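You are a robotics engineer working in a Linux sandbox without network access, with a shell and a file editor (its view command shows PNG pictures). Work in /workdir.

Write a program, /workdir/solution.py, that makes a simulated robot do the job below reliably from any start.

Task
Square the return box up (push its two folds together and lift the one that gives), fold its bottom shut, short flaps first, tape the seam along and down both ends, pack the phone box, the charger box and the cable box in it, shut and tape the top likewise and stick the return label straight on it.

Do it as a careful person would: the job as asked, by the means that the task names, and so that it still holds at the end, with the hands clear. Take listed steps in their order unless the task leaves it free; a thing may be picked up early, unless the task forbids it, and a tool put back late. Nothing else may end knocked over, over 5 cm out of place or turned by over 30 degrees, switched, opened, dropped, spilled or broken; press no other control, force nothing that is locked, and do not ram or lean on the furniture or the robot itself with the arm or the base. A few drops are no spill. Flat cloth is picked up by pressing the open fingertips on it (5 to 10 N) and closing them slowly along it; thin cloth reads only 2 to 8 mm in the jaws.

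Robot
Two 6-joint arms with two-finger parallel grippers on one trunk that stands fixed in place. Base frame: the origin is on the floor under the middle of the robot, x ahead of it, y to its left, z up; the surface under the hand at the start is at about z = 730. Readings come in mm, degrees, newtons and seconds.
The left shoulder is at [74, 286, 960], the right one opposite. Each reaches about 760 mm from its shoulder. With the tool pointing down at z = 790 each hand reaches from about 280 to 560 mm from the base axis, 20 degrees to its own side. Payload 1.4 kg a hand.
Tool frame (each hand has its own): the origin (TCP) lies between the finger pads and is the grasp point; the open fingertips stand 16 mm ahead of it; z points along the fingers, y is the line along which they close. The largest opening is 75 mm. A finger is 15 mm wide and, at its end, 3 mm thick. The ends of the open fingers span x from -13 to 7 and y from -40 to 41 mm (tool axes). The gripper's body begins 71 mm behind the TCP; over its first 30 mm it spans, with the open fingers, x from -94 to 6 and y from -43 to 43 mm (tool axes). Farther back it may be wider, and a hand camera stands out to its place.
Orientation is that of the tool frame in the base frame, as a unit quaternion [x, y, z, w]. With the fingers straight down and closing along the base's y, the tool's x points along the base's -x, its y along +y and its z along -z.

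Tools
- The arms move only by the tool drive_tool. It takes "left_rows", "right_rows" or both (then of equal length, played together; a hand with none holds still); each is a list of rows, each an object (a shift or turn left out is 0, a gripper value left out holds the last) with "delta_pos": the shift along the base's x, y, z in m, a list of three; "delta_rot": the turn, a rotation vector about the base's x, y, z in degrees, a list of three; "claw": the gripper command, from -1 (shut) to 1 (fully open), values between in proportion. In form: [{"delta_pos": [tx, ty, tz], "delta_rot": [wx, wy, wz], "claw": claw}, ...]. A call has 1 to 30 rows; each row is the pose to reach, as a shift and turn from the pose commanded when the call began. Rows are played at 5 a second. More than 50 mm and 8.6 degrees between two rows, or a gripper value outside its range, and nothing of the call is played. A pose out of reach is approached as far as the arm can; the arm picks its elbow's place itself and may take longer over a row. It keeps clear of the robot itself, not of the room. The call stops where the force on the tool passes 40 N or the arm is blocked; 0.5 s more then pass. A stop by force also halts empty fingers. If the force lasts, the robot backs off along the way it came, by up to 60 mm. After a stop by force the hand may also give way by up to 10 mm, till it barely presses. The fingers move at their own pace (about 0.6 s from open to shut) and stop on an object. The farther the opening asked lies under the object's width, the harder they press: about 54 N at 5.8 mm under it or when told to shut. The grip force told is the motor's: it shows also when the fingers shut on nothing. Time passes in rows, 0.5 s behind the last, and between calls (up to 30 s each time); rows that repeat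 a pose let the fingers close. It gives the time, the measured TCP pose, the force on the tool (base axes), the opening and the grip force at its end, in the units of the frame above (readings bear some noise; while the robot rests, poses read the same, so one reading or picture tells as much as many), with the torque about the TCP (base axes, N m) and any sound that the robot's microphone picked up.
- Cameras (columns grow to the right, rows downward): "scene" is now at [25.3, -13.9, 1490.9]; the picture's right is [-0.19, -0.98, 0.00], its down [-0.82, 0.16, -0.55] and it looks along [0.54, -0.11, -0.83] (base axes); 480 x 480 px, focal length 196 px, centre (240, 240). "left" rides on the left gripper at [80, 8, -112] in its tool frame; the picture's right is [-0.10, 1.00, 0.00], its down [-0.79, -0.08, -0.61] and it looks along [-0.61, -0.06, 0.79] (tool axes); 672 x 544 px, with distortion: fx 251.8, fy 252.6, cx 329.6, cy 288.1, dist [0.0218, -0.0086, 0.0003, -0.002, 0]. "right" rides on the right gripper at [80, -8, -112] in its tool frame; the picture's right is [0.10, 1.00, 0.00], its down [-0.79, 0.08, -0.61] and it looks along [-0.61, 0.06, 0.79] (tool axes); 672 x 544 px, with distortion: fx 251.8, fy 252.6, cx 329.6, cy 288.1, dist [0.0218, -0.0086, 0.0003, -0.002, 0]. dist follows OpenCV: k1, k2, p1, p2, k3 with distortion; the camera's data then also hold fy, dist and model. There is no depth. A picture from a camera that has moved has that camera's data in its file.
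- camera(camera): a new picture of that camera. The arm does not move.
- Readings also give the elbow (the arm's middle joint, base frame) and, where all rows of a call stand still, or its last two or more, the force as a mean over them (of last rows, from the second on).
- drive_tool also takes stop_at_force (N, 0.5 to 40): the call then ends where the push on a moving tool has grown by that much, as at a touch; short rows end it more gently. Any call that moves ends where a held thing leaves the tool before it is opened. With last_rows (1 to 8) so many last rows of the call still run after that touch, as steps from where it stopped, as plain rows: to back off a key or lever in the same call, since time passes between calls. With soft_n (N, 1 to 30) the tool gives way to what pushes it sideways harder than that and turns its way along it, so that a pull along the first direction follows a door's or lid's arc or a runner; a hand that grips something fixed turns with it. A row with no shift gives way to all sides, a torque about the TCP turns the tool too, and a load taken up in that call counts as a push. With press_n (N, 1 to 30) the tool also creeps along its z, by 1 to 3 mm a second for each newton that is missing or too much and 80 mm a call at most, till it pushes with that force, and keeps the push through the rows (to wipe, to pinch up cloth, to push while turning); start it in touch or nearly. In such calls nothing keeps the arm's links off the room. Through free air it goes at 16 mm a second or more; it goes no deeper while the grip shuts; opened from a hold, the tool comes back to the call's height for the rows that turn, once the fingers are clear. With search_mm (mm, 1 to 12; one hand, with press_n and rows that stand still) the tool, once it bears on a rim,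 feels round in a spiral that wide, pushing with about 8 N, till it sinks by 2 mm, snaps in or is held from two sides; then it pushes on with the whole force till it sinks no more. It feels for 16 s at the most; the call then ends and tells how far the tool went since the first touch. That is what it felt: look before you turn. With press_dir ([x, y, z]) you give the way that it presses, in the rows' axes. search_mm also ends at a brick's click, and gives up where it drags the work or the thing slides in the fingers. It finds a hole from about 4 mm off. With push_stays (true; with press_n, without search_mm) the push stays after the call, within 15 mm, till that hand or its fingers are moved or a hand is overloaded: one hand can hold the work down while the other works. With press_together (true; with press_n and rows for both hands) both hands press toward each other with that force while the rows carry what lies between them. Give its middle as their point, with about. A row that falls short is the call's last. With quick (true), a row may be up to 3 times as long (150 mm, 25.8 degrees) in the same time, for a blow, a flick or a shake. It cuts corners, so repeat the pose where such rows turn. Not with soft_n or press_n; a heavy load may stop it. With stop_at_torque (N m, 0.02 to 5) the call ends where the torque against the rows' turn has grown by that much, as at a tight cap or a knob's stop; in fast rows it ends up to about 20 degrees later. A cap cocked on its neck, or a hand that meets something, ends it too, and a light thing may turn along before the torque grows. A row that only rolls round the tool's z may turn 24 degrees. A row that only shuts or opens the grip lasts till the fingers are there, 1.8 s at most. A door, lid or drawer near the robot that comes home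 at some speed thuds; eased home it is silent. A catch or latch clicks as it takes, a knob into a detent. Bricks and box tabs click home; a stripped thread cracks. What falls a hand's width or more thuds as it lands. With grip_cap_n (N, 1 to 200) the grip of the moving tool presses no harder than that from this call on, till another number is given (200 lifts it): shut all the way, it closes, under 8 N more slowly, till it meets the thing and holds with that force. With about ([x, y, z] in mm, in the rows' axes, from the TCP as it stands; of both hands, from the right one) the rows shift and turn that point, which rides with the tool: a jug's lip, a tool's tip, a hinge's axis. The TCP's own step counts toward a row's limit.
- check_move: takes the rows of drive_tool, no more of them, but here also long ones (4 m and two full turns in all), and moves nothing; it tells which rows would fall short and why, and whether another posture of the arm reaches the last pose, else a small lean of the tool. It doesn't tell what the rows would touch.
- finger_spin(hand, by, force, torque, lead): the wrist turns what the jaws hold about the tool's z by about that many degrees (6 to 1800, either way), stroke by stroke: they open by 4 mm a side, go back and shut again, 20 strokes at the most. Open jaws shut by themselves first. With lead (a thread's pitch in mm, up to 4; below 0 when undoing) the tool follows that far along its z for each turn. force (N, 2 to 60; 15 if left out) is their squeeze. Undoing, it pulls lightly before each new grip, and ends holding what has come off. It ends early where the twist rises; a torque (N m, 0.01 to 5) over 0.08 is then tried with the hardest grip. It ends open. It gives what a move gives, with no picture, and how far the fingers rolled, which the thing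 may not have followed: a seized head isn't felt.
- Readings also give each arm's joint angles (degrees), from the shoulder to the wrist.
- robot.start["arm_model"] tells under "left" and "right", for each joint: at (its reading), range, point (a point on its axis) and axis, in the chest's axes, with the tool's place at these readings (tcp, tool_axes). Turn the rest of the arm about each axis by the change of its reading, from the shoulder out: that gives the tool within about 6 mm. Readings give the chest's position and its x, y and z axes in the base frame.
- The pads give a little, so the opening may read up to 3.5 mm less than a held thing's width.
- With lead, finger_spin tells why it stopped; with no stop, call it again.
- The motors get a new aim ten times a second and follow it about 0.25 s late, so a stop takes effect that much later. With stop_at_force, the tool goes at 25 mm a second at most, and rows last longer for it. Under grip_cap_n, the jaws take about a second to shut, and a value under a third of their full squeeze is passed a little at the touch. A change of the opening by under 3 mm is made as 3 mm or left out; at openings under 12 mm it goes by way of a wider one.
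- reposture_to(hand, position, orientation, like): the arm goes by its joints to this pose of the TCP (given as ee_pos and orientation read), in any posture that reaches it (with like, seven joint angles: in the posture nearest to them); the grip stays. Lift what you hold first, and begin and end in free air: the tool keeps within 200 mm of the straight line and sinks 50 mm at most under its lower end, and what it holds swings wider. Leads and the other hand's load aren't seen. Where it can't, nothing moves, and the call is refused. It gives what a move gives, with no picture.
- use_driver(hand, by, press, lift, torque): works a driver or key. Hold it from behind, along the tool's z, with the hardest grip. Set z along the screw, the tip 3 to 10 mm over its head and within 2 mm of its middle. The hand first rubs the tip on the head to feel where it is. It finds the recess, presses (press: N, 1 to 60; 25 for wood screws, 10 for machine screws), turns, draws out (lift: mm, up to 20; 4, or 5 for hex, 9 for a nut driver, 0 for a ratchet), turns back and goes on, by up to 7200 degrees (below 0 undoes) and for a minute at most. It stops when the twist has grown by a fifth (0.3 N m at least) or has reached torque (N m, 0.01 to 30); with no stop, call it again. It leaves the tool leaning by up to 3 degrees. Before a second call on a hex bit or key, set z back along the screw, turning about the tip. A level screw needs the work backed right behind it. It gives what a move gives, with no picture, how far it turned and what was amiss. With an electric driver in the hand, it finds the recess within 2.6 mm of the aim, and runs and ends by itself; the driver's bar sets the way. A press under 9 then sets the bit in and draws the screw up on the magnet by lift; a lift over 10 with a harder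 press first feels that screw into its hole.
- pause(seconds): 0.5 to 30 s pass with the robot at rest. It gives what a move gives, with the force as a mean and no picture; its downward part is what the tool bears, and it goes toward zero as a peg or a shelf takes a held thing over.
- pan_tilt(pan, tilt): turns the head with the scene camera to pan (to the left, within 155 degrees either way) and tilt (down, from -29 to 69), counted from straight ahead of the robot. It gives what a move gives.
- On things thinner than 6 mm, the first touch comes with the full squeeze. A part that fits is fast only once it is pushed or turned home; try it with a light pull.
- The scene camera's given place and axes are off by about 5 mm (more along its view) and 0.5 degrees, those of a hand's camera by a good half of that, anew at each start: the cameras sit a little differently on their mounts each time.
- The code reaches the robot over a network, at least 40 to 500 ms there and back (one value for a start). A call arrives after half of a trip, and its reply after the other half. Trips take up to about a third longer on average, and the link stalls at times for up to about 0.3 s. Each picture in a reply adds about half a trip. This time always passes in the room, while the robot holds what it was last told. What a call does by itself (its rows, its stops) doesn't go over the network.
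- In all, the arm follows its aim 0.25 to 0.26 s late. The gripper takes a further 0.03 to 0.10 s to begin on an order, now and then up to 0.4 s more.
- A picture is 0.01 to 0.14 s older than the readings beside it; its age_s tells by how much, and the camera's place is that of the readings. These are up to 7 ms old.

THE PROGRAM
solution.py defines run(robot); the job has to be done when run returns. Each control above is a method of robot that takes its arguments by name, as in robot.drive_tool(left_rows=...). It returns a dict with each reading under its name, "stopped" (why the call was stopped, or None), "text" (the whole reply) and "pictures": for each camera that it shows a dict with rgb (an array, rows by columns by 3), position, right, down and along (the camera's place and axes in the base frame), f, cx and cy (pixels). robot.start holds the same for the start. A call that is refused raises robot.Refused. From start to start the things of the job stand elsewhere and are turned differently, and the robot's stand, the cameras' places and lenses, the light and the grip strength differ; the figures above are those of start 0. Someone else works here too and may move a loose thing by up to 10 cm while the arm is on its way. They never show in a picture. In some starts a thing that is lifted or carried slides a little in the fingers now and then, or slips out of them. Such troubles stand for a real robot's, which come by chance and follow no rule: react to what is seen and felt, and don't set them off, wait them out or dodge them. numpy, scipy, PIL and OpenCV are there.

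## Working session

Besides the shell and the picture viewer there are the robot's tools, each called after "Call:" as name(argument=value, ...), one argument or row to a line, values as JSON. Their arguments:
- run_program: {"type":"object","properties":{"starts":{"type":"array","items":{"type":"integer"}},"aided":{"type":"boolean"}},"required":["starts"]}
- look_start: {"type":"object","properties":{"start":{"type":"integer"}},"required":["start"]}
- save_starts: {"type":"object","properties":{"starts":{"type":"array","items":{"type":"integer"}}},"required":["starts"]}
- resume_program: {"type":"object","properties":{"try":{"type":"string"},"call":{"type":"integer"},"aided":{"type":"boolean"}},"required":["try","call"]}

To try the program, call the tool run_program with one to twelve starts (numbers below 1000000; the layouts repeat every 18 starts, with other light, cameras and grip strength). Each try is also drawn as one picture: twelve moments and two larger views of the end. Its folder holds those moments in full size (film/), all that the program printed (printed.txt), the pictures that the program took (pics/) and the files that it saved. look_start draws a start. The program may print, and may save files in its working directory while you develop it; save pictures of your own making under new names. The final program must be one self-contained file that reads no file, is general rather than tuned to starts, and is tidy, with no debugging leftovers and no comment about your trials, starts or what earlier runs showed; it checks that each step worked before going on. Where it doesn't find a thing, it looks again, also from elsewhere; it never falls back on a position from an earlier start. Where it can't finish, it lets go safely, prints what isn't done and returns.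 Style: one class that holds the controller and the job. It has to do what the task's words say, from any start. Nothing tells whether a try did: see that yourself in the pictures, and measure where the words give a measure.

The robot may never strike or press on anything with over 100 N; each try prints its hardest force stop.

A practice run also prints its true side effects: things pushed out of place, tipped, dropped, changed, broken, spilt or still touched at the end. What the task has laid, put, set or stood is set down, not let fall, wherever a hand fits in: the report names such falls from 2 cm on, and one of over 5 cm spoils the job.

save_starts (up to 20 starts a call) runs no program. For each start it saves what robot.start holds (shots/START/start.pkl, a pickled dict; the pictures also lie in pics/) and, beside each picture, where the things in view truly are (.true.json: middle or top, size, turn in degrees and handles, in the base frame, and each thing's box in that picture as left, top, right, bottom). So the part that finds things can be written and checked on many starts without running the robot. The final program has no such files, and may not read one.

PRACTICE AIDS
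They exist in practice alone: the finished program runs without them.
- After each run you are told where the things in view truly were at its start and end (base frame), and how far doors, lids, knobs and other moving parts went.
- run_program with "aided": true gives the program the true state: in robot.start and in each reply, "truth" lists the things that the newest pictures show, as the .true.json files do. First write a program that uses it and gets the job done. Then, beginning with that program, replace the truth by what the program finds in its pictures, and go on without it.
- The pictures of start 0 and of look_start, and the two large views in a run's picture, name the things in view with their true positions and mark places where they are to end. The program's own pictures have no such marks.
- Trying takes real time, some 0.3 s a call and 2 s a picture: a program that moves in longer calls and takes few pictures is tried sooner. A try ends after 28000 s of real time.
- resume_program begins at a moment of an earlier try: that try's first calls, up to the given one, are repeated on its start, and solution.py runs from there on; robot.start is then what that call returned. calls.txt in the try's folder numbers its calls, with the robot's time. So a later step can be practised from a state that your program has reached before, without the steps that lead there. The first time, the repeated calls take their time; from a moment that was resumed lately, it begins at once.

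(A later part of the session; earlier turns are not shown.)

View /workdir/tmp/a.png

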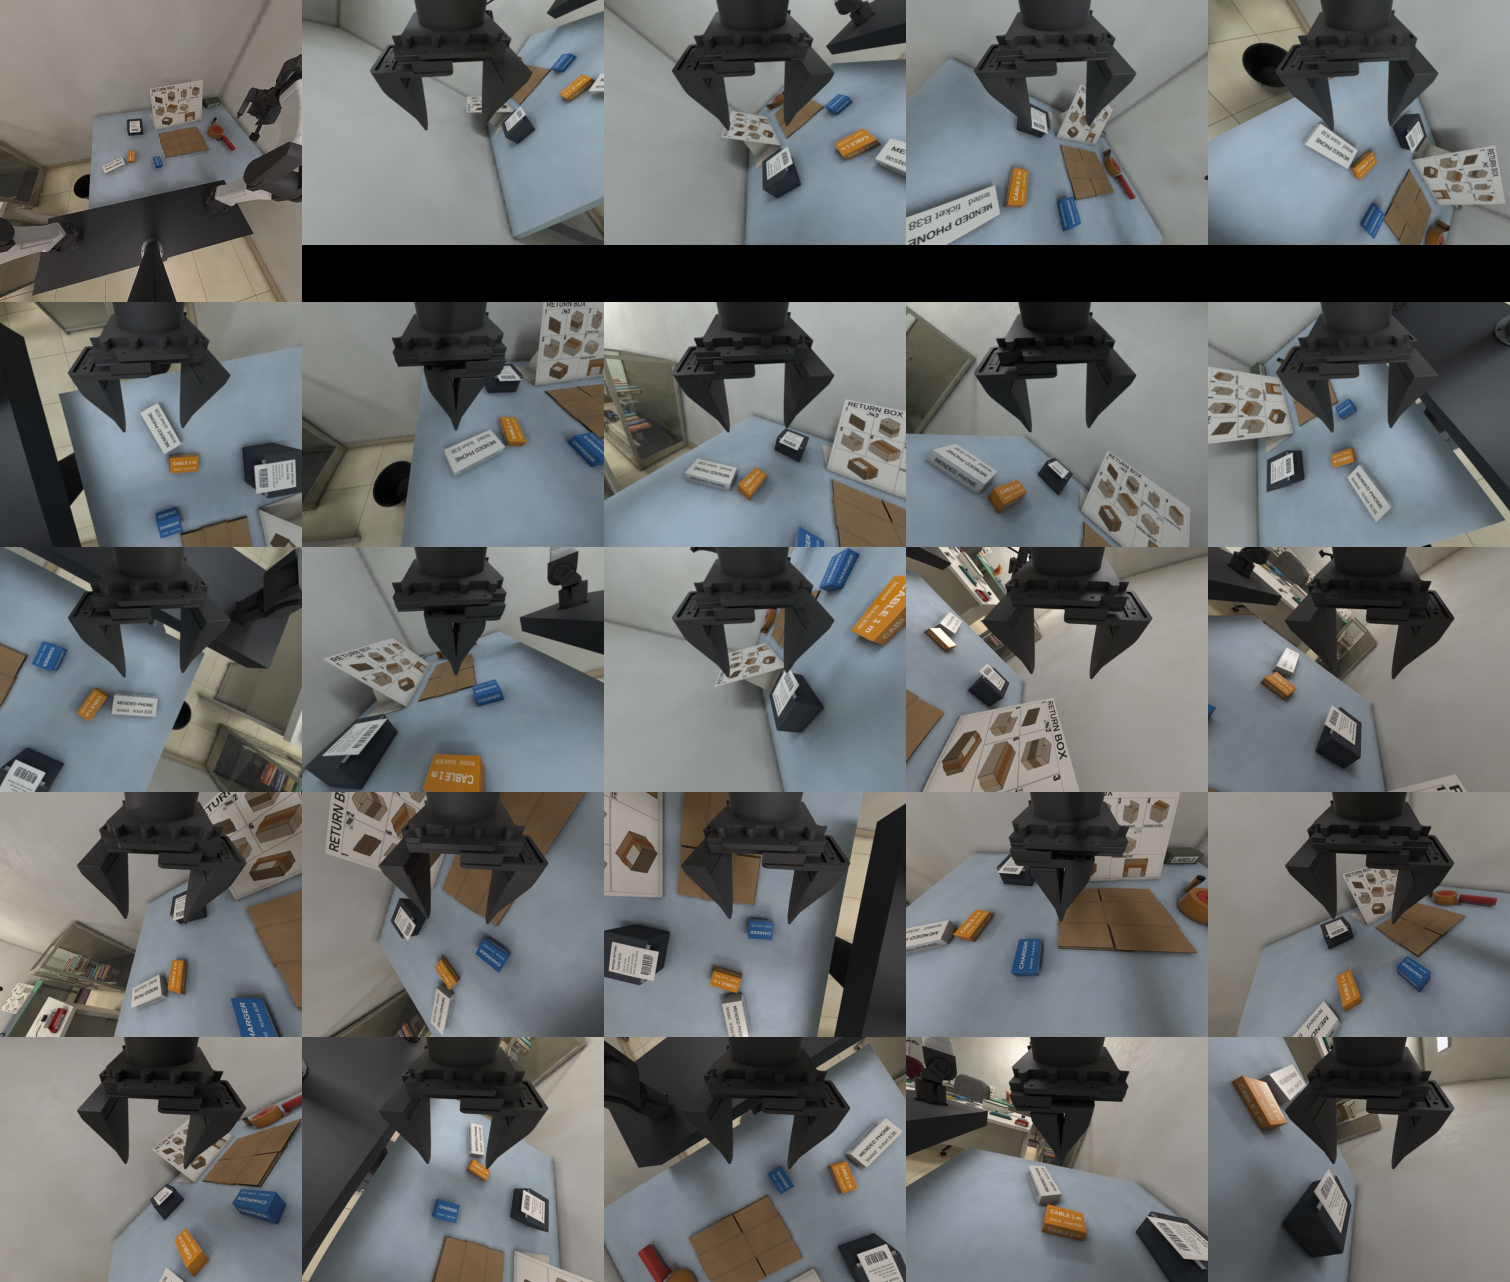

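Call:
run_program(
  starts=[2,3,4,5,6,7,8,9,10,11,12,13],
  aided=true,
)

```text
start 2: the program ran to its end; ended at 119 s after 65 calls; force stops 0; side effects: none; picture: runs/089_start2/film.png
truly, at the start (base frame, mm): return box middle [369.0, -13.0, 732.0], turned -125.0 degrees; phone box middle [421.0, 278.0, 745.0], turned -112.0 degrees; return box inside top [337.0, 10.0, 803.0], turned -125.0 degrees; charger box middle [587.0, -27.0, 747.0], turned -16.0 degrees; cable box middle [544.0, 250.0, 743.0], turned -77.0 degrees; return label middle [682.0, 88.0, 805.0], turned -92.0 degrees; return box left bottom flap middle [320.0, 53.0, 738.0], turned to 0.0 degrees (shut 90.0, open 0.0); return box right top flap middle [337.0, -192.0, 734.0], turned to -0.0 degrees (shut 90.0, open 0.0); return box front bottom flap middle [303.0, 34.0, 732.0], turned to 0.0 degrees (shut 90.0, open 0.0); red tape gun middle [539.0, -512.0, 759.0], turned 33.0 degrees; return box back top flap middle [355.0, -174.0, 741.0], turned to 0.0 degrees (shut 90.0, open 0.0); return box left wall middle [384.0, 8.0, 738.0], turned to 2.0 degrees (shut 90.0, open 0.0); return box right wall middle [274.0, -148.0, 734.0], turned to 2.0 degrees (shut 90.0, open 0.0); return box back wall middle [288.0, -127.0, 741.0], turned to 178.0 degrees (shut 90.0, open 0.0); return box left top flap middle [447.0, -37.0, 738.0], turned to 0.0 degrees (shut 90.0, open 0.0); return box right bottom flap middle [211.0, -103.0, 734.0], turned to -0.0 degrees (shut 90.0, open 0.0)
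truly, at the end (base frame, mm): return box middle [369.0, -13.0, 732.0], turned -125.0 degrees; phone box middle [421.0, 278.0, 745.0], turned -112.0 degrees; return box inside top [337.0, 10.0, 803.0], turned -125.0 degrees; charger box middle [587.0, -27.0, 747.0], turned -16.0 degrees; cable box middle [544.0, 250.0, 743.0], turned -77.0 degrees; return label middle [682.0, 88.0, 805.0], turned -92.0 degrees; red tape gun middle [539.0, -512.0, 759.0], turned 33.0 degrees
truly, parts that move: return box left bottom flap turns from 90 (shut) to 0 (open) degrees: 0 at the start, 0 to 0 on the way, 0 at the end; return box right top flap turns from 90 (shut) to 0 (open) degrees: -0 at the start, -0 to -0 on the way, -0 at the end; return box front bottom flap turns from 90 (shut) to 0 (open) degrees: 0 at the start, 0 to 0 on the way, 0 at the end; return box back top flap turns from 90 (shut) to 0 (open) degrees: 0 at the start, 0 to 0 on the way, 0 at the end; return box left wall turns from 90 (shut) to 0 (open) degrees: 2 at the start, 2 to 2 on the way, 2 at the end; return box right wall turns from 90 (shut) to 0 (open) degrees: 2 at the start, 2 to 2 on the way, 2 at the end; return box back wall turns from 90 (shut) to 0 (open) degrees: 178 at the start, 178 to 178 on the way, 178 at the end; return box left top flap turns from 90 (shut) to 0 (open) degrees: 0 at the start, 0 to 0 on the way, 0 at the end
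119.1 ['stopped', 'text', 'taken', 'truth', 'pictures']

start 3: the program ran to its end; ended at 117 s after 65 calls; force stops 0; side effects: none; picture: runs/089_start3/film.png
truly, at the start (base frame, mm): phone box middle [564.0, 112.0, 745.0], turned -26.0 degrees; return box inside top [482.0, -200.0, 803.0], turned -119.0 degrees; charger box middle [406.0, -47.0, 747.0], turned -159.0 degrees; cable box middle [563.0, -55.0, 743.0], turned -8.0 degrees; return label middle [701.0, -34.0, 805.0], turned -94.0 degrees; return box back bottom flap middle [379.0, -303.0, 741.0], turned to 0.0 degrees (shut 90.0, open 0.0); return box front bottom flap middle [445.0, -180.0, 732.0], turned to 0.0 degrees (shut 90.0, open 0.0); return box right bottom flap middle [370.0, -327.0, 734.0], turned to -0.0 degrees (shut 90.0, open 0.0); return box left bottom flap middle [461.0, -160.0, 738.0], turned to 0.0 degrees (shut 90.0, open 0.0); return box back wall middle [450.0, -342.0, 741.0], turned to 178.0 degrees (shut 90.0, open 0.0); return box left wall middle [529.0, -197.0, 738.0], turned to 2.0 degrees (shut 90.0, open 0.0); return box back top flap middle [522.0, -381.0, 741.0], turned to 0.0 degrees (shut 90.0, open 0.0); return box left top flap middle [597.0, -234.0, 738.0], turned to 0.0 degrees (shut 90.0, open 0.0)
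truly, at the end (base frame, mm): phone box middle [564.0, 112.0, 745.0], turned -26.0 degrees; return box inside top [482.0, -200.0, 803.0], turned -119.0 degrees; charger box middle [406.0, -47.0, 747.0], turned -159.0 degrees; cable box middle [563.0, -55.0, 743.0], turned -8.0 degrees; return label middle [701.0, -34.0, 805.0], turned -94.0 degrees; red tape gun middle [503.0, -582.0, 759.0], turned -13.0 degrees; return box back wall middle [450.0, -342.0, 741.0], turned to 178.0 degrees (shut 90.0, open 0.0); return box back bottom flap middle [379.0, -303.0, 741.0], turned to 0.0 degrees (shut 90.0, open 0.0); return box right top flap middle [506.0, -401.0, 734.0], turned to -0.0 degrees (shut 90.0, open 0.0); return box back top flap middle [522.0, -381.0, 741.0], turned to 0.0 degrees (shut 90.0, open 0.0)
truly, parts that move: return box back bottom flap turns from 90 (shut) to 0 (open) degrees: 0 at the start, 0 to 0 on the way, 0 at the end; return box front bottom flap turns from 90 (shut) to 0 (open) degrees: 0 at the start, 0 to 0 on the way, 0 at the end; return box right bottom flap turns from 90 (shut) to 0 (open) degrees: -0 at the start, -0 to -0 on the way, -0 at the end; return box left bottom flap turns from 90 (shut) to 0 (open) degrees: 0 at the start, 0 to 0 on the way, 0 at the end; return box back wall turns from 90 (shut) to 0 (open) degrees: 178 at the start, 178 to 178 on the way, 178 at the end; return box left wall turns from 90 (shut) to 0 (open) degrees: 2 at the start, 2 to 2 on the way, 2 at the end; return box back top flap turns from 90 (shut) to 0 (open) degrees: 0 at the start, 0 to 0 on the way, 0 at the end; return box left top flap turns from 90 (shut) to 0 (open) degrees: 0 at the start, 0 to 0 on the way, 0 at the end
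116.8 ['stopped', 'text', 'taken', 'truth', 'pictures']

start 4: the program ran to its end; ended at 116 s after 65 calls; force stops 0; side effects: none; picture: runs/089_start4/film.png
truly, at the start (base frame, mm): return box middle [341.0, -73.0, 732.0], turned -82.0 degrees; phone box middle [506.0, 110.0, 745.0], turned 86.0 degrees; return box inside top [302.0, -79.0, 803.0], turned -82.0 degrees; charger box middle [549.0, -111.0, 747.0], turned -92.0 degrees; cable box middle [376.0, 122.0, 743.0], turned -51.0 degrees; return label middle [632.0, 188.0, 805.0], turned -57.0 degrees; return box back wall middle [361.0, -211.0, 741.0], turned to 178.0 degrees (shut 90.0, open 0.0); return box back top flap middle [442.0, -200.0, 741.0], turned to 0.0 degrees (shut 90.0, open 0.0); return box back bottom flap middle [281.0, -223.0, 741.0], turned to 0.0 degrees (shut 90.0, open 0.0); return box left wall middle [337.0, -48.0, 738.0], turned to 2.0 degrees (shut 90.0, open 0.0); return box front top flap middle [421.0, -61.0, 732.0], turned to 0.0 degrees (shut 90.0, open 0.0); return box front bottom flap middle [260.0, -85.0, 732.0], turned to 0.0 degrees (shut 90.0, open 0.0); return box left top flap middle [414.0, -37.0, 738.0], turned to 0.0 degrees (shut 90.0, open 0.0); return box left bottom flap middle [261.0, -59.0, 738.0], turned to 0.0 degrees (shut 90.0, open 0.0); red tape gun middle [473.0, -407.0, 759.0], turned 5.0 degrees; label feeder middle [654.0, 203.0, 767.0], turned -57.0 degrees
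truly, at the end (base frame, mm): phone box middle [506.0, 110.0, 745.0], turned 86.0 degrees; return box inside top [302.0, -79.0, 803.0], turned -82.0 degrees; charger box middle [549.0, -111.0, 747.0], turned -92.0 degrees; cable box middle [376.0, 122.0, 743.0], turned -51.0 degrees; return label middle [632.0, 188.0, 805.0], turned -57.0 degrees; red tape gun middle [473.0, -407.0, 759.0], turned 5.0 degrees
truly, parts that move: return box back wall turns from 90 (shut) to 0 (open) degrees: 178 at the start, 178 to 178 on the way, 178 at the end; return box back top flap turns from 90 (shut) to 0 (open) degrees: 0 at the start, 0 to 0 on the way, 0 at the end; return box back bottom flap turns from 90 (shut) to 0 (open) degrees: 0 at the start, 0 to 0 on the way, 0 at the end; return box left wall turns from 90 (shut) to 0 (open) degrees: 2 at the start, 2 to 2 on the way, 2 at the end; return box front top flap turns from 90 (shut) to 0 (open) degrees: 0 at the start, 0 to 0 on the way, 0 at the end; return box front bottom flap turns from 90 (shut) to 0 (open) degrees: 0 at the start, 0 to 0 on the way, 0 at the end; return box left top flap turns from 90 (shut) to 0 (open) degrees: 0 at the start, 0 to 0 on the way, 0 at the end; return box left bottom flap turns from 90 (shut) to 0 (open) degrees: 0 at the start, 0 to 0 on the way, 0 at the end
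115.8 ['stopped', 'text', 'taken', 'truth', 'pictures']

start 5: the program ran to its end; ended at 122 s after 65 calls; force stops 0; side effects: none; picture: runs/089_start5/film.png
truly, at the start (base frame, mm): phone box middle [298.0, -109.0, 745.0], turned 94.0 degrees; return box inside top [457.0, -273.0, 803.0], turned -72.0 degrees; charger box middle [418.0, -69.0, 747.0], turned -60.0 degrees; cable box middle [571.0, -59.0, 743.0], turned -82.0 degrees; return label middle [655.0, -45.0, 805.0], turned -90.0 degrees; return box left bottom flap middle [413.0, -261.0, 738.0], turned to 0.0 degrees (shut 90.0, open 0.0); return box front bottom flap middle [417.0, -286.0, 732.0], turned to 0.0 degrees (shut 90.0, open 0.0); return box left wall middle [487.0, -237.0, 738.0], turned to 2.0 degrees (shut 90.0, open 0.0); return box back bottom flap middle [461.0, -419.0, 741.0], turned to 0.0 degrees (shut 90.0, open 0.0); return box left top flap middle [561.0, -213.0, 738.0], turned to 0.0 degrees (shut 90.0, open 0.0); return box front top flap middle [572.0, -236.0, 732.0], turned to 0.0 degrees (shut 90.0, open 0.0); return box back wall middle [538.0, -394.0, 741.0], turned to 178.0 degrees (shut 90.0, open 0.0); return box back top flap middle [615.0, -369.0, 741.0], turned to 0.0 degrees (shut 90.0, open 0.0)
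truly, at the end (base frame, mm): return box middle [495.0, -261.0, 732.0], turned -72.0 degrees; phone box middle [298.0, -109.0, 745.0], turned 94.0 degrees; return box inside top [457.0, -273.0, 803.0], turned -72.0 degrees; charger box middle [418.0, -69.0, 747.0], turned -60.0 degrees; cable box middle [571.0, -59.0, 743.0], turned -82.0 degrees; return label middle [655.0, -45.0, 805.0], turned -90.0 degrees; return box back bottom flap middle [461.0, -419.0, 741.0], turned to 0.0 degrees (shut 90.0, open 0.0); red tape gun middle [530.0, -660.0, 759.0], turned 28.0 degrees; return box back wall middle [538.0, -394.0, 741.0], turned to 178.0 degrees (shut 90.0, open 0.0)
truly, parts that move: return box left bottom flap turns from 90 (shut) to 0 (open) degrees: 0 at the start, 0 to 0 on the way, 0 at the end; return box front bottom flap turns from 90 (shut) to 0 (open) degrees: 0 at the start, 0 to 0 on the way, 0 at the end; return box left wall turns from 90 (shut) to 0 (open) degrees: 2 at the start, 2 to 2 on the way, 2 at the end; return box back bottom flap turns from 90 (shut) to 0 (open) degrees: 0 at the start, 0 to 0 on the way, 0 at the end; return box left top flap turns from 90 (shut) to 0 (open) degrees: 0 at the start, 0 to 0 on the way, 0 at the end; return box front top flap turns from 90 (shut) to 0 (open) degrees: 0 at the start, 0 to 0 on the way, 0 at the end; return box back wall turns from 90 (shut) to 0 (open) degrees: 178 at the start, 178 to 178 on the way, 178 at the end; return box back top flap turns from 90 (shut) to 0 (open) degrees: 0 at the start, 0 to 0 on the way, 0 at the end
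122.1 ['stopped', 'text', 'taken', 'truth', 'pictures']

start 6: the program ran to its end; ended at 140 s after 65 calls; force stops 0; side effects: none; picture: runs/089_start6/film.png
truly, at the start (base frame, mm): return box middle [415.0, -201.0, 732.0], turned -94.0 degrees; phone box middle [638.0, 191.0, 745.0], turned -12.0 degrees; return box inside top [376.0, -199.0, 804.0], turned -94.0 degrees; charger box middle [382.0, 44.0, 747.0], turned 104.0 degrees; cable box middle [536.0, -25.0, 743.0], turned -6.0 degrees; return label middle [661.0, 28.0, 805.0], turned -90.0 degrees; return box left bottom flap middle [340.0, -171.0, 738.0], turned to 0.0 degrees (shut 90.0, open 0.0); return box front bottom flap middle [334.0, -196.0, 732.0], turned to 0.0 degrees (shut 90.0, open 0.0); return box left wall middle [417.0, -176.0, 738.0], turned to 2.0 degrees (shut 90.0, open 0.0); return box back bottom flap middle [325.0, -336.0, 741.0], turned to 0.0 degrees (shut 90.0, open 0.0); return box back wall middle [406.0, -341.0, 741.0], turned to 178.0 degrees (shut 90.0, open 0.0); return box left top flap middle [494.0, -181.0, 738.0], turned to 0.0 degrees (shut 90.0, open 0.0); return box front top flap middle [496.0, -206.0, 732.0], turned to 0.0 degrees (shut 90.0, open 0.0); return box back top flap middle [488.0, -346.0, 741.0], turned to 0.0 degrees (shut 90.0, open 0.0)
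truly, at the end (base frame, mm): return box middle [415.0, -201.0, 732.0], turned -94.0 degrees; phone box middle [638.0, 191.0, 745.0], turned -12.0 degrees; return box inside top [376.0, -199.0, 804.0], turned -94.0 degrees; charger box middle [382.0, 44.0, 747.0], turned 104.0 degrees; cable box middle [536.0, -25.0, 743.0], turned -6.0 degrees; return label middle [661.0, 28.0, 805.0], turned -90.0 degrees; return box back bottom flap middle [325.0, -336.0, 741.0], turned to 0.0 degrees (shut 90.0, open 0.0); return box back wall middle [406.0, -341.0, 741.0], turned to 178.0 degrees (shut 90.0, open 0.0); red tape gun middle [536.0, -565.0, 759.0], turned 26.0 degrees; return box back top flap middle [488.0, -346.0, 741.0], turned to 0.0 degrees (shut 90.0, open 0.0)
truly, parts that move: return box left bottom flap turns from 90 (shut) to 0 (open) degrees: 0 at the start, 0 to 0 on the way, 0 at the end; return box front bottom flap turns from 90 (shut) to 0 (open) degrees: 0 at the start, 0 to 0 on the way, 0 at the end; return box left wall turns from 90 (shut) to 0 (open) degrees: 2 at the start, 2 to 2 on the way, 2 at the end; return box back bottom flap turns from 90 (shut) to 0 (open) degrees: 0 at the start, 0 to 0 on the way, 0 at the end; return box back wall turns from 90 (shut) to 0 (open) degrees: 178 at the start, 178 to 178 on the way, 178 at the end; return box left top flap turns from 90 (shut) to 0 (open) degrees: 0 at the start, 0 to 0 on the way, 0 at the end; return box front top flap turns from 90 (shut) to 0 (open) degrees: 0 at the start, 0 to 0 on the way, 0 at the end; return box back top flap turns from 90 (shut) to 0 (open) degrees: 0 at the start, 0 to 0 on the way, 0 at the end
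139.7 ['stopped', 'text', 'taken', 'truth', 'pictures']

start 7: the program ran to its end; ended at 132 s after 65 calls; force stops 0; side effects: none; picture: runs/089_start7/film.png
truly, at the start (base frame, mm): return box middle [505.0, -211.0, 732.0], turned -106.0 degrees; phone box middle [645.0, 193.0, 745.0], turned 156.0 degrees; return box inside top [467.0, -199.0, 803.0], turned -106.0 degrees; charger box middle [359.0, 53.0, 747.0], turned -37.0 degrees; cable box middle [525.0, 16.0, 743.0], turned -146.0 degrees; return label middle [647.0, 22.0, 805.0], turned -92.0 degrees; return box front bottom flap middle [427.0, -188.0, 732.0], turned to 0.0 degrees (shut 90.0, open 0.0); return box left bottom flap middle [438.0, -165.0, 738.0], turned to 0.0 degrees (shut 90.0, open 0.0); return box back bottom flap middle [388.0, -322.0, 741.0], turned to 0.0 degrees (shut 90.0, open 0.0); return box left wall middle [512.0, -187.0, 738.0], turned to 2.0 degrees (shut 90.0, open 0.0); return box back wall middle [466.0, -345.0, 741.0], turned to 178.0 degrees (shut 90.0, open 0.0); return box left top flap middle [587.0, -209.0, 738.0], turned to 0.0 degrees (shut 90.0, open 0.0); return box front top flap middle [583.0, -234.0, 732.0], turned to 0.0 degrees (shut 90.0, open 0.0); return box back top flap middle [544.0, -368.0, 741.0], turned to 0.0 degrees (shut 90.0, open 0.0); label feeder middle [673.0, 21.0, 767.0], turned -92.0 degrees
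truly, at the end (base frame, mm): phone box middle [645.0, 193.0, 745.0], turned 156.0 degrees; return box inside top [467.0, -199.0, 803.0], turned -106.0 degrees; charger box middle [359.0, 53.0, 747.0], turned -37.0 degrees; cable box middle [525.0, 16.0, 743.0], turned -146.0 degrees; return label middle [647.0, 22.0, 805.0], turned -92.0 degrees; red tape gun middle [504.0, -579.0, 759.0], turned -5.0 degrees; return box back bottom flap middle [388.0, -322.0, 741.0], turned to 0.0 degrees (shut 90.0, open 0.0); return box back wall middle [466.0, -345.0, 741.0], turned to 178.0 degrees (shut 90.0, open 0.0); return box right top flap middle [533.0, -391.0, 734.0], turned to -0.0 degrees (shut 90.0, open 0.0)
truly, parts that move: return box front bottom flap turns from 90 (shut) to 0 (open) degrees: 0 at the start, 0 to 0 on the way, 0 at the end; return box left bottom flap turns from 90 (shut) to 0 (open) degrees: 0 at the start, 0 to 0 on the way, 0 at the end; return box back bottom flap turns from 90 (shut) to 0 (open) degrees: 0 at the start, 0 to 0 on the way, 0 at the end; return box left wall turns from 90 (shut) to 0 (open) degrees: 2 at the start, 2 to 2 on the way, 2 at the end; return box back wall turns from 90 (shut) to 0 (open) degrees: 178 at the start, 178 to 178 on the way, 178 at the end; return box left top flap turns from 90 (shut) to 0 (open) degrees: 0 at the start, 0 to 0 on the way, 0 at the end; return box front top flap turns from 90 (shut) to 0 (open) degrees: 0 at the start, 0 to 0 on the way, 0 at the end; return box back top flap turns from 90 (shut) to 0 (open) degrees: 0 at the start, 0 to 0 on the way, 0 at the end
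131.5 ['stopped', 'text', 'taken', 'truth', 'pictures']

start 8: the program ran to its end; ended at 127 s after 65 calls; force stops 0; side effects: none; picture: runs/089_start8/film.png
truly, at the start (base frame, mm): phone box middle [513.0, 165.0, 745.0], turned 123.0 degrees; return box inside top [519.0, -217.0, 803.0], turned -109.0 degrees; charger box middle [379.0, -84.0, 747.0], turned 116.0 degrees; cable box middle [503.0, 0.0, 743.0], turned -99.0 degrees; return label middle [650.0, -8.0, 805.0], turned -107.0 degrees; return box back bottom flap middle [435.0, -336.0, 741.0], turned to 0.0 degrees (shut 90.0, open 0.0); return box right bottom flap middle [430.0, -361.0, 734.0], turned to -0.0 degrees (shut 90.0, open 0.0); return box front bottom flap middle [480.0, -204.0, 732.0], turned to 0.0 degrees (shut 90.0, open 0.0); return box left bottom flap middle [491.0, -181.0, 738.0], turned to 0.0 degrees (shut 90.0, open 0.0); return box back wall middle [512.0, -362.0, 741.0], turned to 178.0 degrees (shut 90.0, open 0.0); return box left wall middle [565.0, -206.0, 738.0], turned to 2.0 degrees (shut 90.0, open 0.0); label feeder middle [674.0, -16.0, 767.0], turned -107.0 degrees; return box back top flap middle [589.0, -388.0, 741.0], turned to 0.0 degrees (shut 90.0, open 0.0); return box left top flap middle [638.0, -231.0, 738.0], turned to 0.0 degrees (shut 90.0, open 0.0); return box front top flap middle [634.0, -256.0, 732.0], turned to 0.0 degrees (shut 90.0, open 0.0)
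truly, at the end (base frame, mm): phone box middle [513.0, 165.0, 745.0], turned 123.0 degrees; return box inside top [519.0, -217.0, 803.0], turned -109.0 degrees; charger box middle [379.0, -84.0, 747.0], turned 116.0 degrees; cable box middle [503.0, 0.0, 743.0], turned -99.0 degrees; return label middle [650.0, -8.0, 805.0], turned -107.0 degrees; return box back bottom flap middle [435.0, -336.0, 741.0], turned to 0.0 degrees (shut 90.0, open 0.0); red tape gun middle [528.0, -596.0, 759.0], turned -8.0 degrees; return box right wall middle [504.0, -386.0, 734.0], turned to 2.0 degrees (shut 90.0, open 0.0); return box back wall middle [512.0, -362.0, 741.0], turned to 178.0 degrees (shut 90.0, open 0.0)
truly, parts that move: return box back bottom flap turns from 90 (shut) to 0 (open) degrees: 0 at the start, 0 to 0 on the way, 0 at the end; return box right bottom flap turns from 90 (shut) to 0 (open) degrees: -0 at the start, -0 to -0 on the way, -0 at the end; return box front bottom flap turns from 90 (shut) to 0 (open) degrees: 0 at the start, 0 to 0 on the way, 0 at the end; return box left bottom flap turns from 90 (shut) to 0 (open) degrees: 0 at the start, 0 to 0 on the way, 0 at the end; return box back wall turns from 90 (shut) to 0 (open) degrees: 178 at the start, 178 to 178 on the way, 178 at the end; return box left wall turns from 90 (shut) to 0 (open) degrees: 2 at the start, 2 to 2 on the way, 2 at the end; return box back top flap turns from 90 (shut) to 0 (open) degrees: 0 at the start, 0 to 0 on the way, 0 at the end; return box left top flap turns from 90 (shut) to 0 (open) degrees: 0 at the start, 0 to 0 on the way, 0 at the end
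126.5 ['stopped', 'text', 'taken', 'truth', 'pictures']

start 9: the program ran to its end; ended at 129 s after 65 calls; force stops 0; side effects: none; picture: runs/089_start9/film.png
truly, at the start (base frame, mm): return box middle [480.0, -131.0, 732.0], turned -95.0 degrees; phone box middle [460.0, 148.0, 745.0], turned 1.0 degrees; return box inside top [441.0, -127.0, 803.0], turned -95.0 degrees; charger box middle [629.0, 312.0, 747.0], turned -69.0 degrees; cable box middle [613.0, 15.0, 743.0], turned 1.0 degrees; return label middle [598.0, 151.0, 805.0], turned -103.0 degrees; return box left bottom flap middle [406.0, -98.0, 738.0], turned to 0.0 degrees (shut 90.0, open 0.0); return box front bottom flap middle [399.0, -123.0, 732.0], turned to 0.0 degrees (shut 90.0, open 0.0); return box left wall middle [483.0, -106.0, 738.0], turned to 2.0 degrees (shut 90.0, open 0.0); return box back bottom flap middle [387.0, -262.0, 741.0], turned to 0.0 degrees (shut 90.0, open 0.0); return box back wall middle [467.0, -270.0, 741.0], turned to 178.0 degrees (shut 90.0, open 0.0); return box left top flap middle [560.0, -113.0, 738.0], turned to 0.0 degrees (shut 90.0, open 0.0); return box front top flap middle [561.0, -138.0, 732.0], turned to 0.0 degrees (shut 90.0, open 0.0); label feeder middle [623.0, 145.0, 767.0], turned -103.0 degrees; return box back top flap middle [548.0, -277.0, 741.0], turned to 0.0 degrees (shut 90.0, open 0.0)
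truly, at the end (base frame, mm): return box middle [480.0, -131.0, 732.0], turned -95.0 degrees; phone box middle [460.0, 148.0, 745.0], turned 1.0 degrees; return box inside top [441.0, -127.0, 803.0], turned -95.0 degrees; charger box middle [629.0, 312.0, 747.0], turned -69.0 degrees; cable box middle [613.0, 15.0, 743.0], turned 1.0 degrees; return label middle [598.0, 151.0, 805.0], turned -103.0 degrees; red tape gun middle [526.0, -542.0, 759.0], turned 5.0 degrees
truly, parts that move: return box left bottom flap turns from 90 (shut) to 0 (open) degrees: 0 at the start, 0 to 0 on the way, 0 at the end; return box front bottom flap turns from 90 (shut) to 0 (open) degrees: 0 at the start, 0 to 0 on the way, 0 at the end; return box left wall turns from 90 (shut) to 0 (open) degrees: 2 at the start, 2 to 2 on the way, 2 at the end; return box back bottom flap turns from 90 (shut) to 0 (open) degrees: 0 at the start, 0 to 0 on the way, 0 at the end; return box back wall turns from 90 (shut) to 0 (open) degrees: 178 at the start, 178 to 178 on the way, 178 at the end; return box left top flap turns from 90 (shut) to 0 (open) degrees: 0 at the start, 0 to 0 on the way, 0 at the end; return box front top flap turns from 90 (shut) to 0 (open) degrees: 0 at the start, 0 to 0 on the way, 0 at the end; return box back top flap turns from 90 (shut) to 0 (open) degrees: 0 at the start, 0 to 0 on the way, 0 at the end
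128.9 ['stopped', 'text', 'taken', 'truth', 'pictures']

start 10: the program ran to its end; ended at 120 s after 65 calls; force stops 0; side effects: none; picture: runs/089_start10/film.png
truly, at the start (base frame, mm): phone box middle [496.0, 140.0, 745.0], turned -58.0 degrees; return box inside top [352.0, -255.0, 803.0], turned -122.0 degrees; charger box middle [420.0, -50.0, 747.0], turned -134.0 degrees; cable box middle [717.0, 56.0, 743.0], turned 158.0 degrees; return label middle [626.0, -78.0, 805.0], turned -107.0 degrees; return box left bottom flap middle [333.0, -213.0, 738.0], turned to 0.0 degrees (shut 90.0, open 0.0); return box front bottom flap middle [317.0, -233.0, 732.0], turned to 0.0 degrees (shut 90.0, open 0.0); return box left wall middle [399.0, -254.0, 738.0], turned to 2.0 degrees (shut 90.0, open 0.0); return box back bottom flap middle [242.0, -351.0, 741.0], turned to 0.0 degrees (shut 90.0, open 0.0); return box back wall middle [311.0, -394.0, 741.0], turned to 178.0 degrees (shut 90.0, open 0.0); return box left top flap middle [465.0, -295.0, 738.0], turned to 0.0 degrees (shut 90.0, open 0.0); return box front top flap middle [455.0, -319.0, 732.0], turned to 0.0 degrees (shut 90.0, open 0.0); return box back top flap middle [380.0, -437.0, 741.0], turned to 0.0 degrees (shut 90.0, open 0.0); label feeder middle [651.0, -86.0, 767.0], turned -107.0 degrees
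truly, at the end (base frame, mm): return box middle [386.0, -276.0, 732.0], turned -122.0 degrees; phone box middle [496.0, 140.0, 745.0], turned -58.0 degrees; return box inside top [352.0, -255.0, 803.0], turned -122.0 degrees; charger box middle [420.0, -50.0, 747.0], turned -134.0 degrees; cable box middle [717.0, 56.0, 743.0], turned 158.0 degrees; return label middle [626.0, -78.0, 805.0], turned -107.0 degrees; return box back top flap middle [380.0, -437.0, 741.0], turned to 0.0 degrees (shut 90.0, open 0.0); return box back wall middle [311.0, -394.0, 741.0], turned to 178.0 degrees (shut 90.0, open 0.0); return box back bottom flap middle [242.0, -351.0, 741.0], turned to 0.0 degrees (shut 90.0, open 0.0); return box left top flap middle [465.0, -295.0, 738.0], turned to 0.0 degrees (shut 90.0, open 0.0); return box left wall middle [399.0, -254.0, 738.0], turned to 2.0 degrees (shut 90.0, open 0.0)
truly, parts that move: return box left bottom flap turns from 90 (shut) to 0 (open) degrees: 0 at the start, 0 to 0 on the way, 0 at the end; return box front bottom flap turns from 90 (shut) to 0 (open) degrees: 0 at the start, 0 to 0 on the way, 0 at the end; return box left wall turns from 90 (shut) to 0 (open) degrees: 2 at the start, 2 to 2 on the way, 2 at the end; return box back bottom flap turns from 90 (shut) to 0 (open) degrees: 0 at the start, 0 to 0 on the way, 0 at the end; return box back wall turns from 90 (shut) to 0 (open) degrees: 178 at the start, 178 to 178 on the way, 178 at the end; return box left top flap turns from 90 (shut) to 0 (open) degrees: 0 at the start, 0 to 0 on the way, 0 at the end; return box front top flap turns from 90 (shut) to 0 (open) degrees: 0 at the start, 0 to 0 on the way, 0 at the end; return box back top flap turns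 from 90 (shut) to 0 (open) degrees: 0 at the start, 0 to 0 on the way, 0 at the end
119.6 ['stopped', 'text', 'taken', 'truth', 'pictures']

start 11: the program ran to its end; ended at 118 s after 65 calls; force stops 0; side effects: none; picture: runs/089_start11/film.png
truly, at the start (base frame, mm): return box middle [456.0, -160.0, 732.0], turned -98.0 degrees; phone box middle [369.0, 164.0, 745.0], turned -58.0 degrees; return box inside top [417.0, -155.0, 803.0], turned -98.0 degrees; charger box middle [367.0, 25.0, 747.0], turned -164.0 degrees; cable box middle [557.0, 23.0, 743.0], turned 1.0 degrees; return label middle [681.0, 8.0, 805.0], turned -88.0 degrees; return box back bottom flap middle [357.0, -288.0, 741.0], turned to 0.0 degrees (shut 90.0, open 0.0); return box front bottom flap middle [376.0, -149.0, 732.0], turned to 0.0 degrees (shut 90.0, open 0.0); return box left bottom flap middle [383.0, -125.0, 738.0], turned to 0.0 degrees (shut 90.0, open 0.0); return box back wall middle [438.0, -299.0, 741.0], turned to 178.0 degrees (shut 90.0, open 0.0); return box left wall middle [460.0, -135.0, 738.0], turned to 2.0 degrees (shut 90.0, open 0.0); return box back top flap middle [518.0, -310.0, 741.0], turned to 0.0 degrees (shut 90.0, open 0.0); return box front top flap middle [537.0, -171.0, 732.0], turned to 0.0 degrees (shut 90.0, open 0.0); return box left top flap middle [536.0, -145.0, 738.0], turned to 0.0 degrees (shut 90.0, open 0.0)
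truly, at the end (base frame, mm): return box middle [456.0, -160.0, 732.0], turned -98.0 degrees; phone box middle [369.0, 164.0, 745.0], turned -58.0 degrees; return box inside top [417.0, -155.0, 803.0], turned -98.0 degrees; charger box middle [367.0, 25.0, 747.0], turned -164.0 degrees; cable box middle [557.0, 23.0, 743.0], turned 1.0 degrees; return label middle [681.0, 8.0, 805.0], turned -88.0 degrees; red tape gun middle [507.0, -592.0, 759.0], turned -2.0 degrees; return box back bottom flap middle [357.0, -288.0, 741.0], turned to 0.0 degrees (shut 90.0, open 0.0); return box back wall middle [438.0, -299.0, 741.0], turned to 178.0 degrees (shut 90.0, open 0.0); return box right top flap middle [511.0, -334.0, 734.0], turned to -0.0 degrees (shut 90.0, open 0.0)
truly, parts that move: return box back bottom flap turns from 90 (shut) to 0 (open) degrees: 0 at the start, 0 to 0 on the way, 0 at the end; return box front bottom flap turns from 90 (shut) to 0 (open) degrees: 0 at the start, 0 to 0 on the way, 0 at the end; return box left bottom flap turns from 90 (shut) to 0 (open) degrees: 0 at the start, 0 to 0 on the way, 0 at the end; return box back wall turns from 90 (shut) to 0 (open) degrees: 178 at the start, 178 to 178 on the way, 178 at the end; return box left wall turns from 90 (shut) to 0 (open) degrees: 2 at the start, 2 to 2 on the way, 2 at the end; return box back top flap turns from 90 (shut) to 0 (open) degrees: 0 at the start, 0 to 0 on the way, 0 at the end; return box front top flap turns from 90 (shut) to 0 (open) degrees: 0 at the start, 0 to 0 on the way, 0 at the end; return box left top flap turns from 90 (shut) to 0 (open) degrees: 0 at the start, 0 to 0 on the way, 0 at the end
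117.7 ['stopped', 'text', 'taken', 'truth', 'pictures']

start 12: the program ran to its end; ended at 129 s after 65 calls; force stops 0; side effects: none; picture: runs/089_start12/film.png
truly, at the start (base frame, mm): return box middle [530.0, -245.0, 732.0], turned -103.0 degrees; phone box middle [406.0, 109.0, 745.0], turned 163.0 degrees; return box inside top [492.0, -236.0, 803.0], turned -103.0 degrees; charger box middle [324.0, -121.0, 747.0], turned 32.0 degrees; cable box middle [449.0, -18.0, 743.0], turned 35.0 degrees; return label middle [642.0, 12.0, 805.0], turned -65.0 degrees; return box left bottom flap middle [460.0, -203.0, 738.0], turned to 0.0 degrees (shut 90.0, open 0.0); return box front bottom flap middle [451.0, -227.0, 732.0], turned to 0.0 degrees (shut 90.0, open 0.0); return box back bottom flap middle [420.0, -363.0, 741.0], turned to 0.0 degrees (shut 90.0, open 0.0); return box left wall middle [536.0, -220.0, 738.0], turned to 2.0 degrees (shut 90.0, open 0.0); return box back wall middle [499.0, -381.0, 741.0], turned to 178.0 degrees (shut 90.0, open 0.0); return box left top flap middle [611.0, -237.0, 738.0], turned to 0.0 degrees (shut 90.0, open 0.0); return box front top flap middle [610.0, -263.0, 732.0], turned to 0.0 degrees (shut 90.0, open 0.0)
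truly, at the end (base frame, mm): phone box middle [406.0, 109.0, 745.0], turned 163.0 degrees; return box inside top [492.0, -236.0, 803.0], turned -103.0 degrees; charger box middle [324.0, -121.0, 747.0], turned 32.0 degrees; cable box middle [449.0, -18.0, 743.0], turned 35.0 degrees; return label middle [642.0, 12.0, 805.0], turned -65.0 degrees; return box back bottom flap middle [420.0, -363.0, 741.0], turned to 0.0 degrees (shut 90.0, open 0.0); return box back wall middle [499.0, -381.0, 741.0], turned to 178.0 degrees (shut 90.0, open 0.0); red tape gun middle [545.0, -623.0, 759.0], turned 9.0 degrees
truly, parts that move: return box left bottom flap turns from 90 (shut) to 0 (open) degrees: 0 at the start, 0 to 0 on the way, 0 at the end; return box front bottom flap turns from 90 (shut) to 0 (open) degrees: 0 at the start, 0 to 0 on the way, 0 at the end; return box back bottom flap turns from 90 (shut) to 0 (open) degrees: 0 at the start, 0 to 0 on the way, 0 at the end; return box left wall turns from 90 (shut) to 0 (open) degrees: 2 at the start, 2 to 2 on the way, 2 at the end; return box back wall turns from 90 (shut) to 0 (open) degrees: 178 at the start, 178 to 178 on the way, 178 at the end; return box left top flap turns from 90 (shut) to 0 (open) degrees: 0 at the start, 0 to 0 on the way, 0 at the end; return box front top flap turns from 90 (shut) to 0 (open) degrees: 0 at the start, 0 to 0 on the way, 0 at the end; return box back top flap turns from 90 (shut) to 0 (open) degrees: 0 at the start, 0 to 0 on the way, 0 at the end
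128.2 ['stopped', 'text', 'taken', 'truth', 'pictures']

start 13: the program ran to its end; ended at 120 s after 65 calls; force stops 0; side effects: none; picture: runs/089_start13/film.png
truly, at the start (base frame, mm): return box middle [439.0, -209.0, 732.0], turned -116.0 degrees; phone box middle [330.0, 81.0, 745.0], turned 86.0 degrees; return box inside top [404.0, -192.0, 803.0], turned -116.0 degrees; charger box middle [511.0, 97.0, 747.0], turned 78.0 degrees; cable box middle [626.0, 123.0, 743.0], turned 175.0 degrees; return label middle [676.0, 16.0, 805.0], turned -96.0 degrees; return box back bottom flap middle [305.0, -299.0, 741.0], turned to 0.0 degrees (shut 90.0, open 0.0); return box front bottom flap middle [367.0, -173.0, 732.0], turned to 0.0 degrees (shut 90.0, open 0.0); return box left bottom flap middle [381.0, -153.0, 738.0], turned to 0.0 degrees (shut 90.0, open 0.0); return box back wall middle [377.0, -335.0, 741.0], turned to 178.0 degrees (shut 90.0, open 0.0); return box left wall middle [451.0, -187.0, 738.0], turned to 2.0 degrees (shut 90.0, open 0.0); return box left top flap middle [520.0, -221.0, 738.0], turned to 0.0 degrees (shut 90.0, open 0.0); return box back top flap middle [450.0, -371.0, 741.0], turned to 0.0 degrees (shut 90.0, open 0.0); return box front top flap middle [512.0, -245.0, 732.0], turned to 0.0 degrees (shut 90.0, open 0.0)
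truly, at the end (base frame, mm): return box middle [439.0, -209.0, 732.0], turned -116.0 degrees; phone box middle [330.0, 81.0, 745.0], turned 86.0 degrees; return box inside top [404.0, -192.0, 803.0], turned -116.0 degrees; charger box middle [511.0, 97.0, 747.0], turned 78.0 degrees; cable box middle [626.0, 123.0, 743.0], turned 175.0 degrees; return label middle [676.0, 16.0, 805.0], turned -96.0 degrees; red tape gun middle [467.0, -580.0, 759.0], turned -14.0 degrees; return box back wall middle [377.0, -335.0, 741.0], turned to 178.0 degrees (shut 90.0, open 0.0); return box back top flap middle [450.0, -371.0, 741.0], turned to 0.0 degrees (shut 90.0, open 0.0); return box back bottom flap middle [305.0, -299.0, 741.0], turned to 0.0 degrees (shut 90.0, open 0.0)
truly, parts that move: return box back bottom flap turns from 90 (shut) to 0 (open) degrees: 0 at the start, 0 to 0 on the way, 0 at the end; return box front bottom flap turns from 90 (shut) to 0 (open) degrees: 0 at the start, 0 to 0 on the way, 0 at the end; return box left bottom flap turns from 90 (shut) to 0 (open) degrees: 0 at the start, 0 to 0 on the way, 0 at the end; return box back wall turns from 90 (shut) to 0 (open) degrees: 178 at the start, 178 to 178 on the way, 178 at the end; return box left wall turns from 90 (shut) to 0 (open) degrees: 2 at the start, 2 to 2 on the way, 2 at the end; return box left top flap turns from 90 (shut) to 0 (open) degrees: 0 at the start, 0 to 0 on the way, 0 at the end; return box back top flap turns from 90 (shut) to 0 (open) degrees: 0 at the start, 0 to 0 on the way, 0 at the end; return box front top flap turns from 90 (shut) to 0 (open) degrees: 0 at the start, 0 to 0 on the way, 0 at the end
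119.5 ['stopped', 'text', 'taken', 'truth', 'pictures']
```

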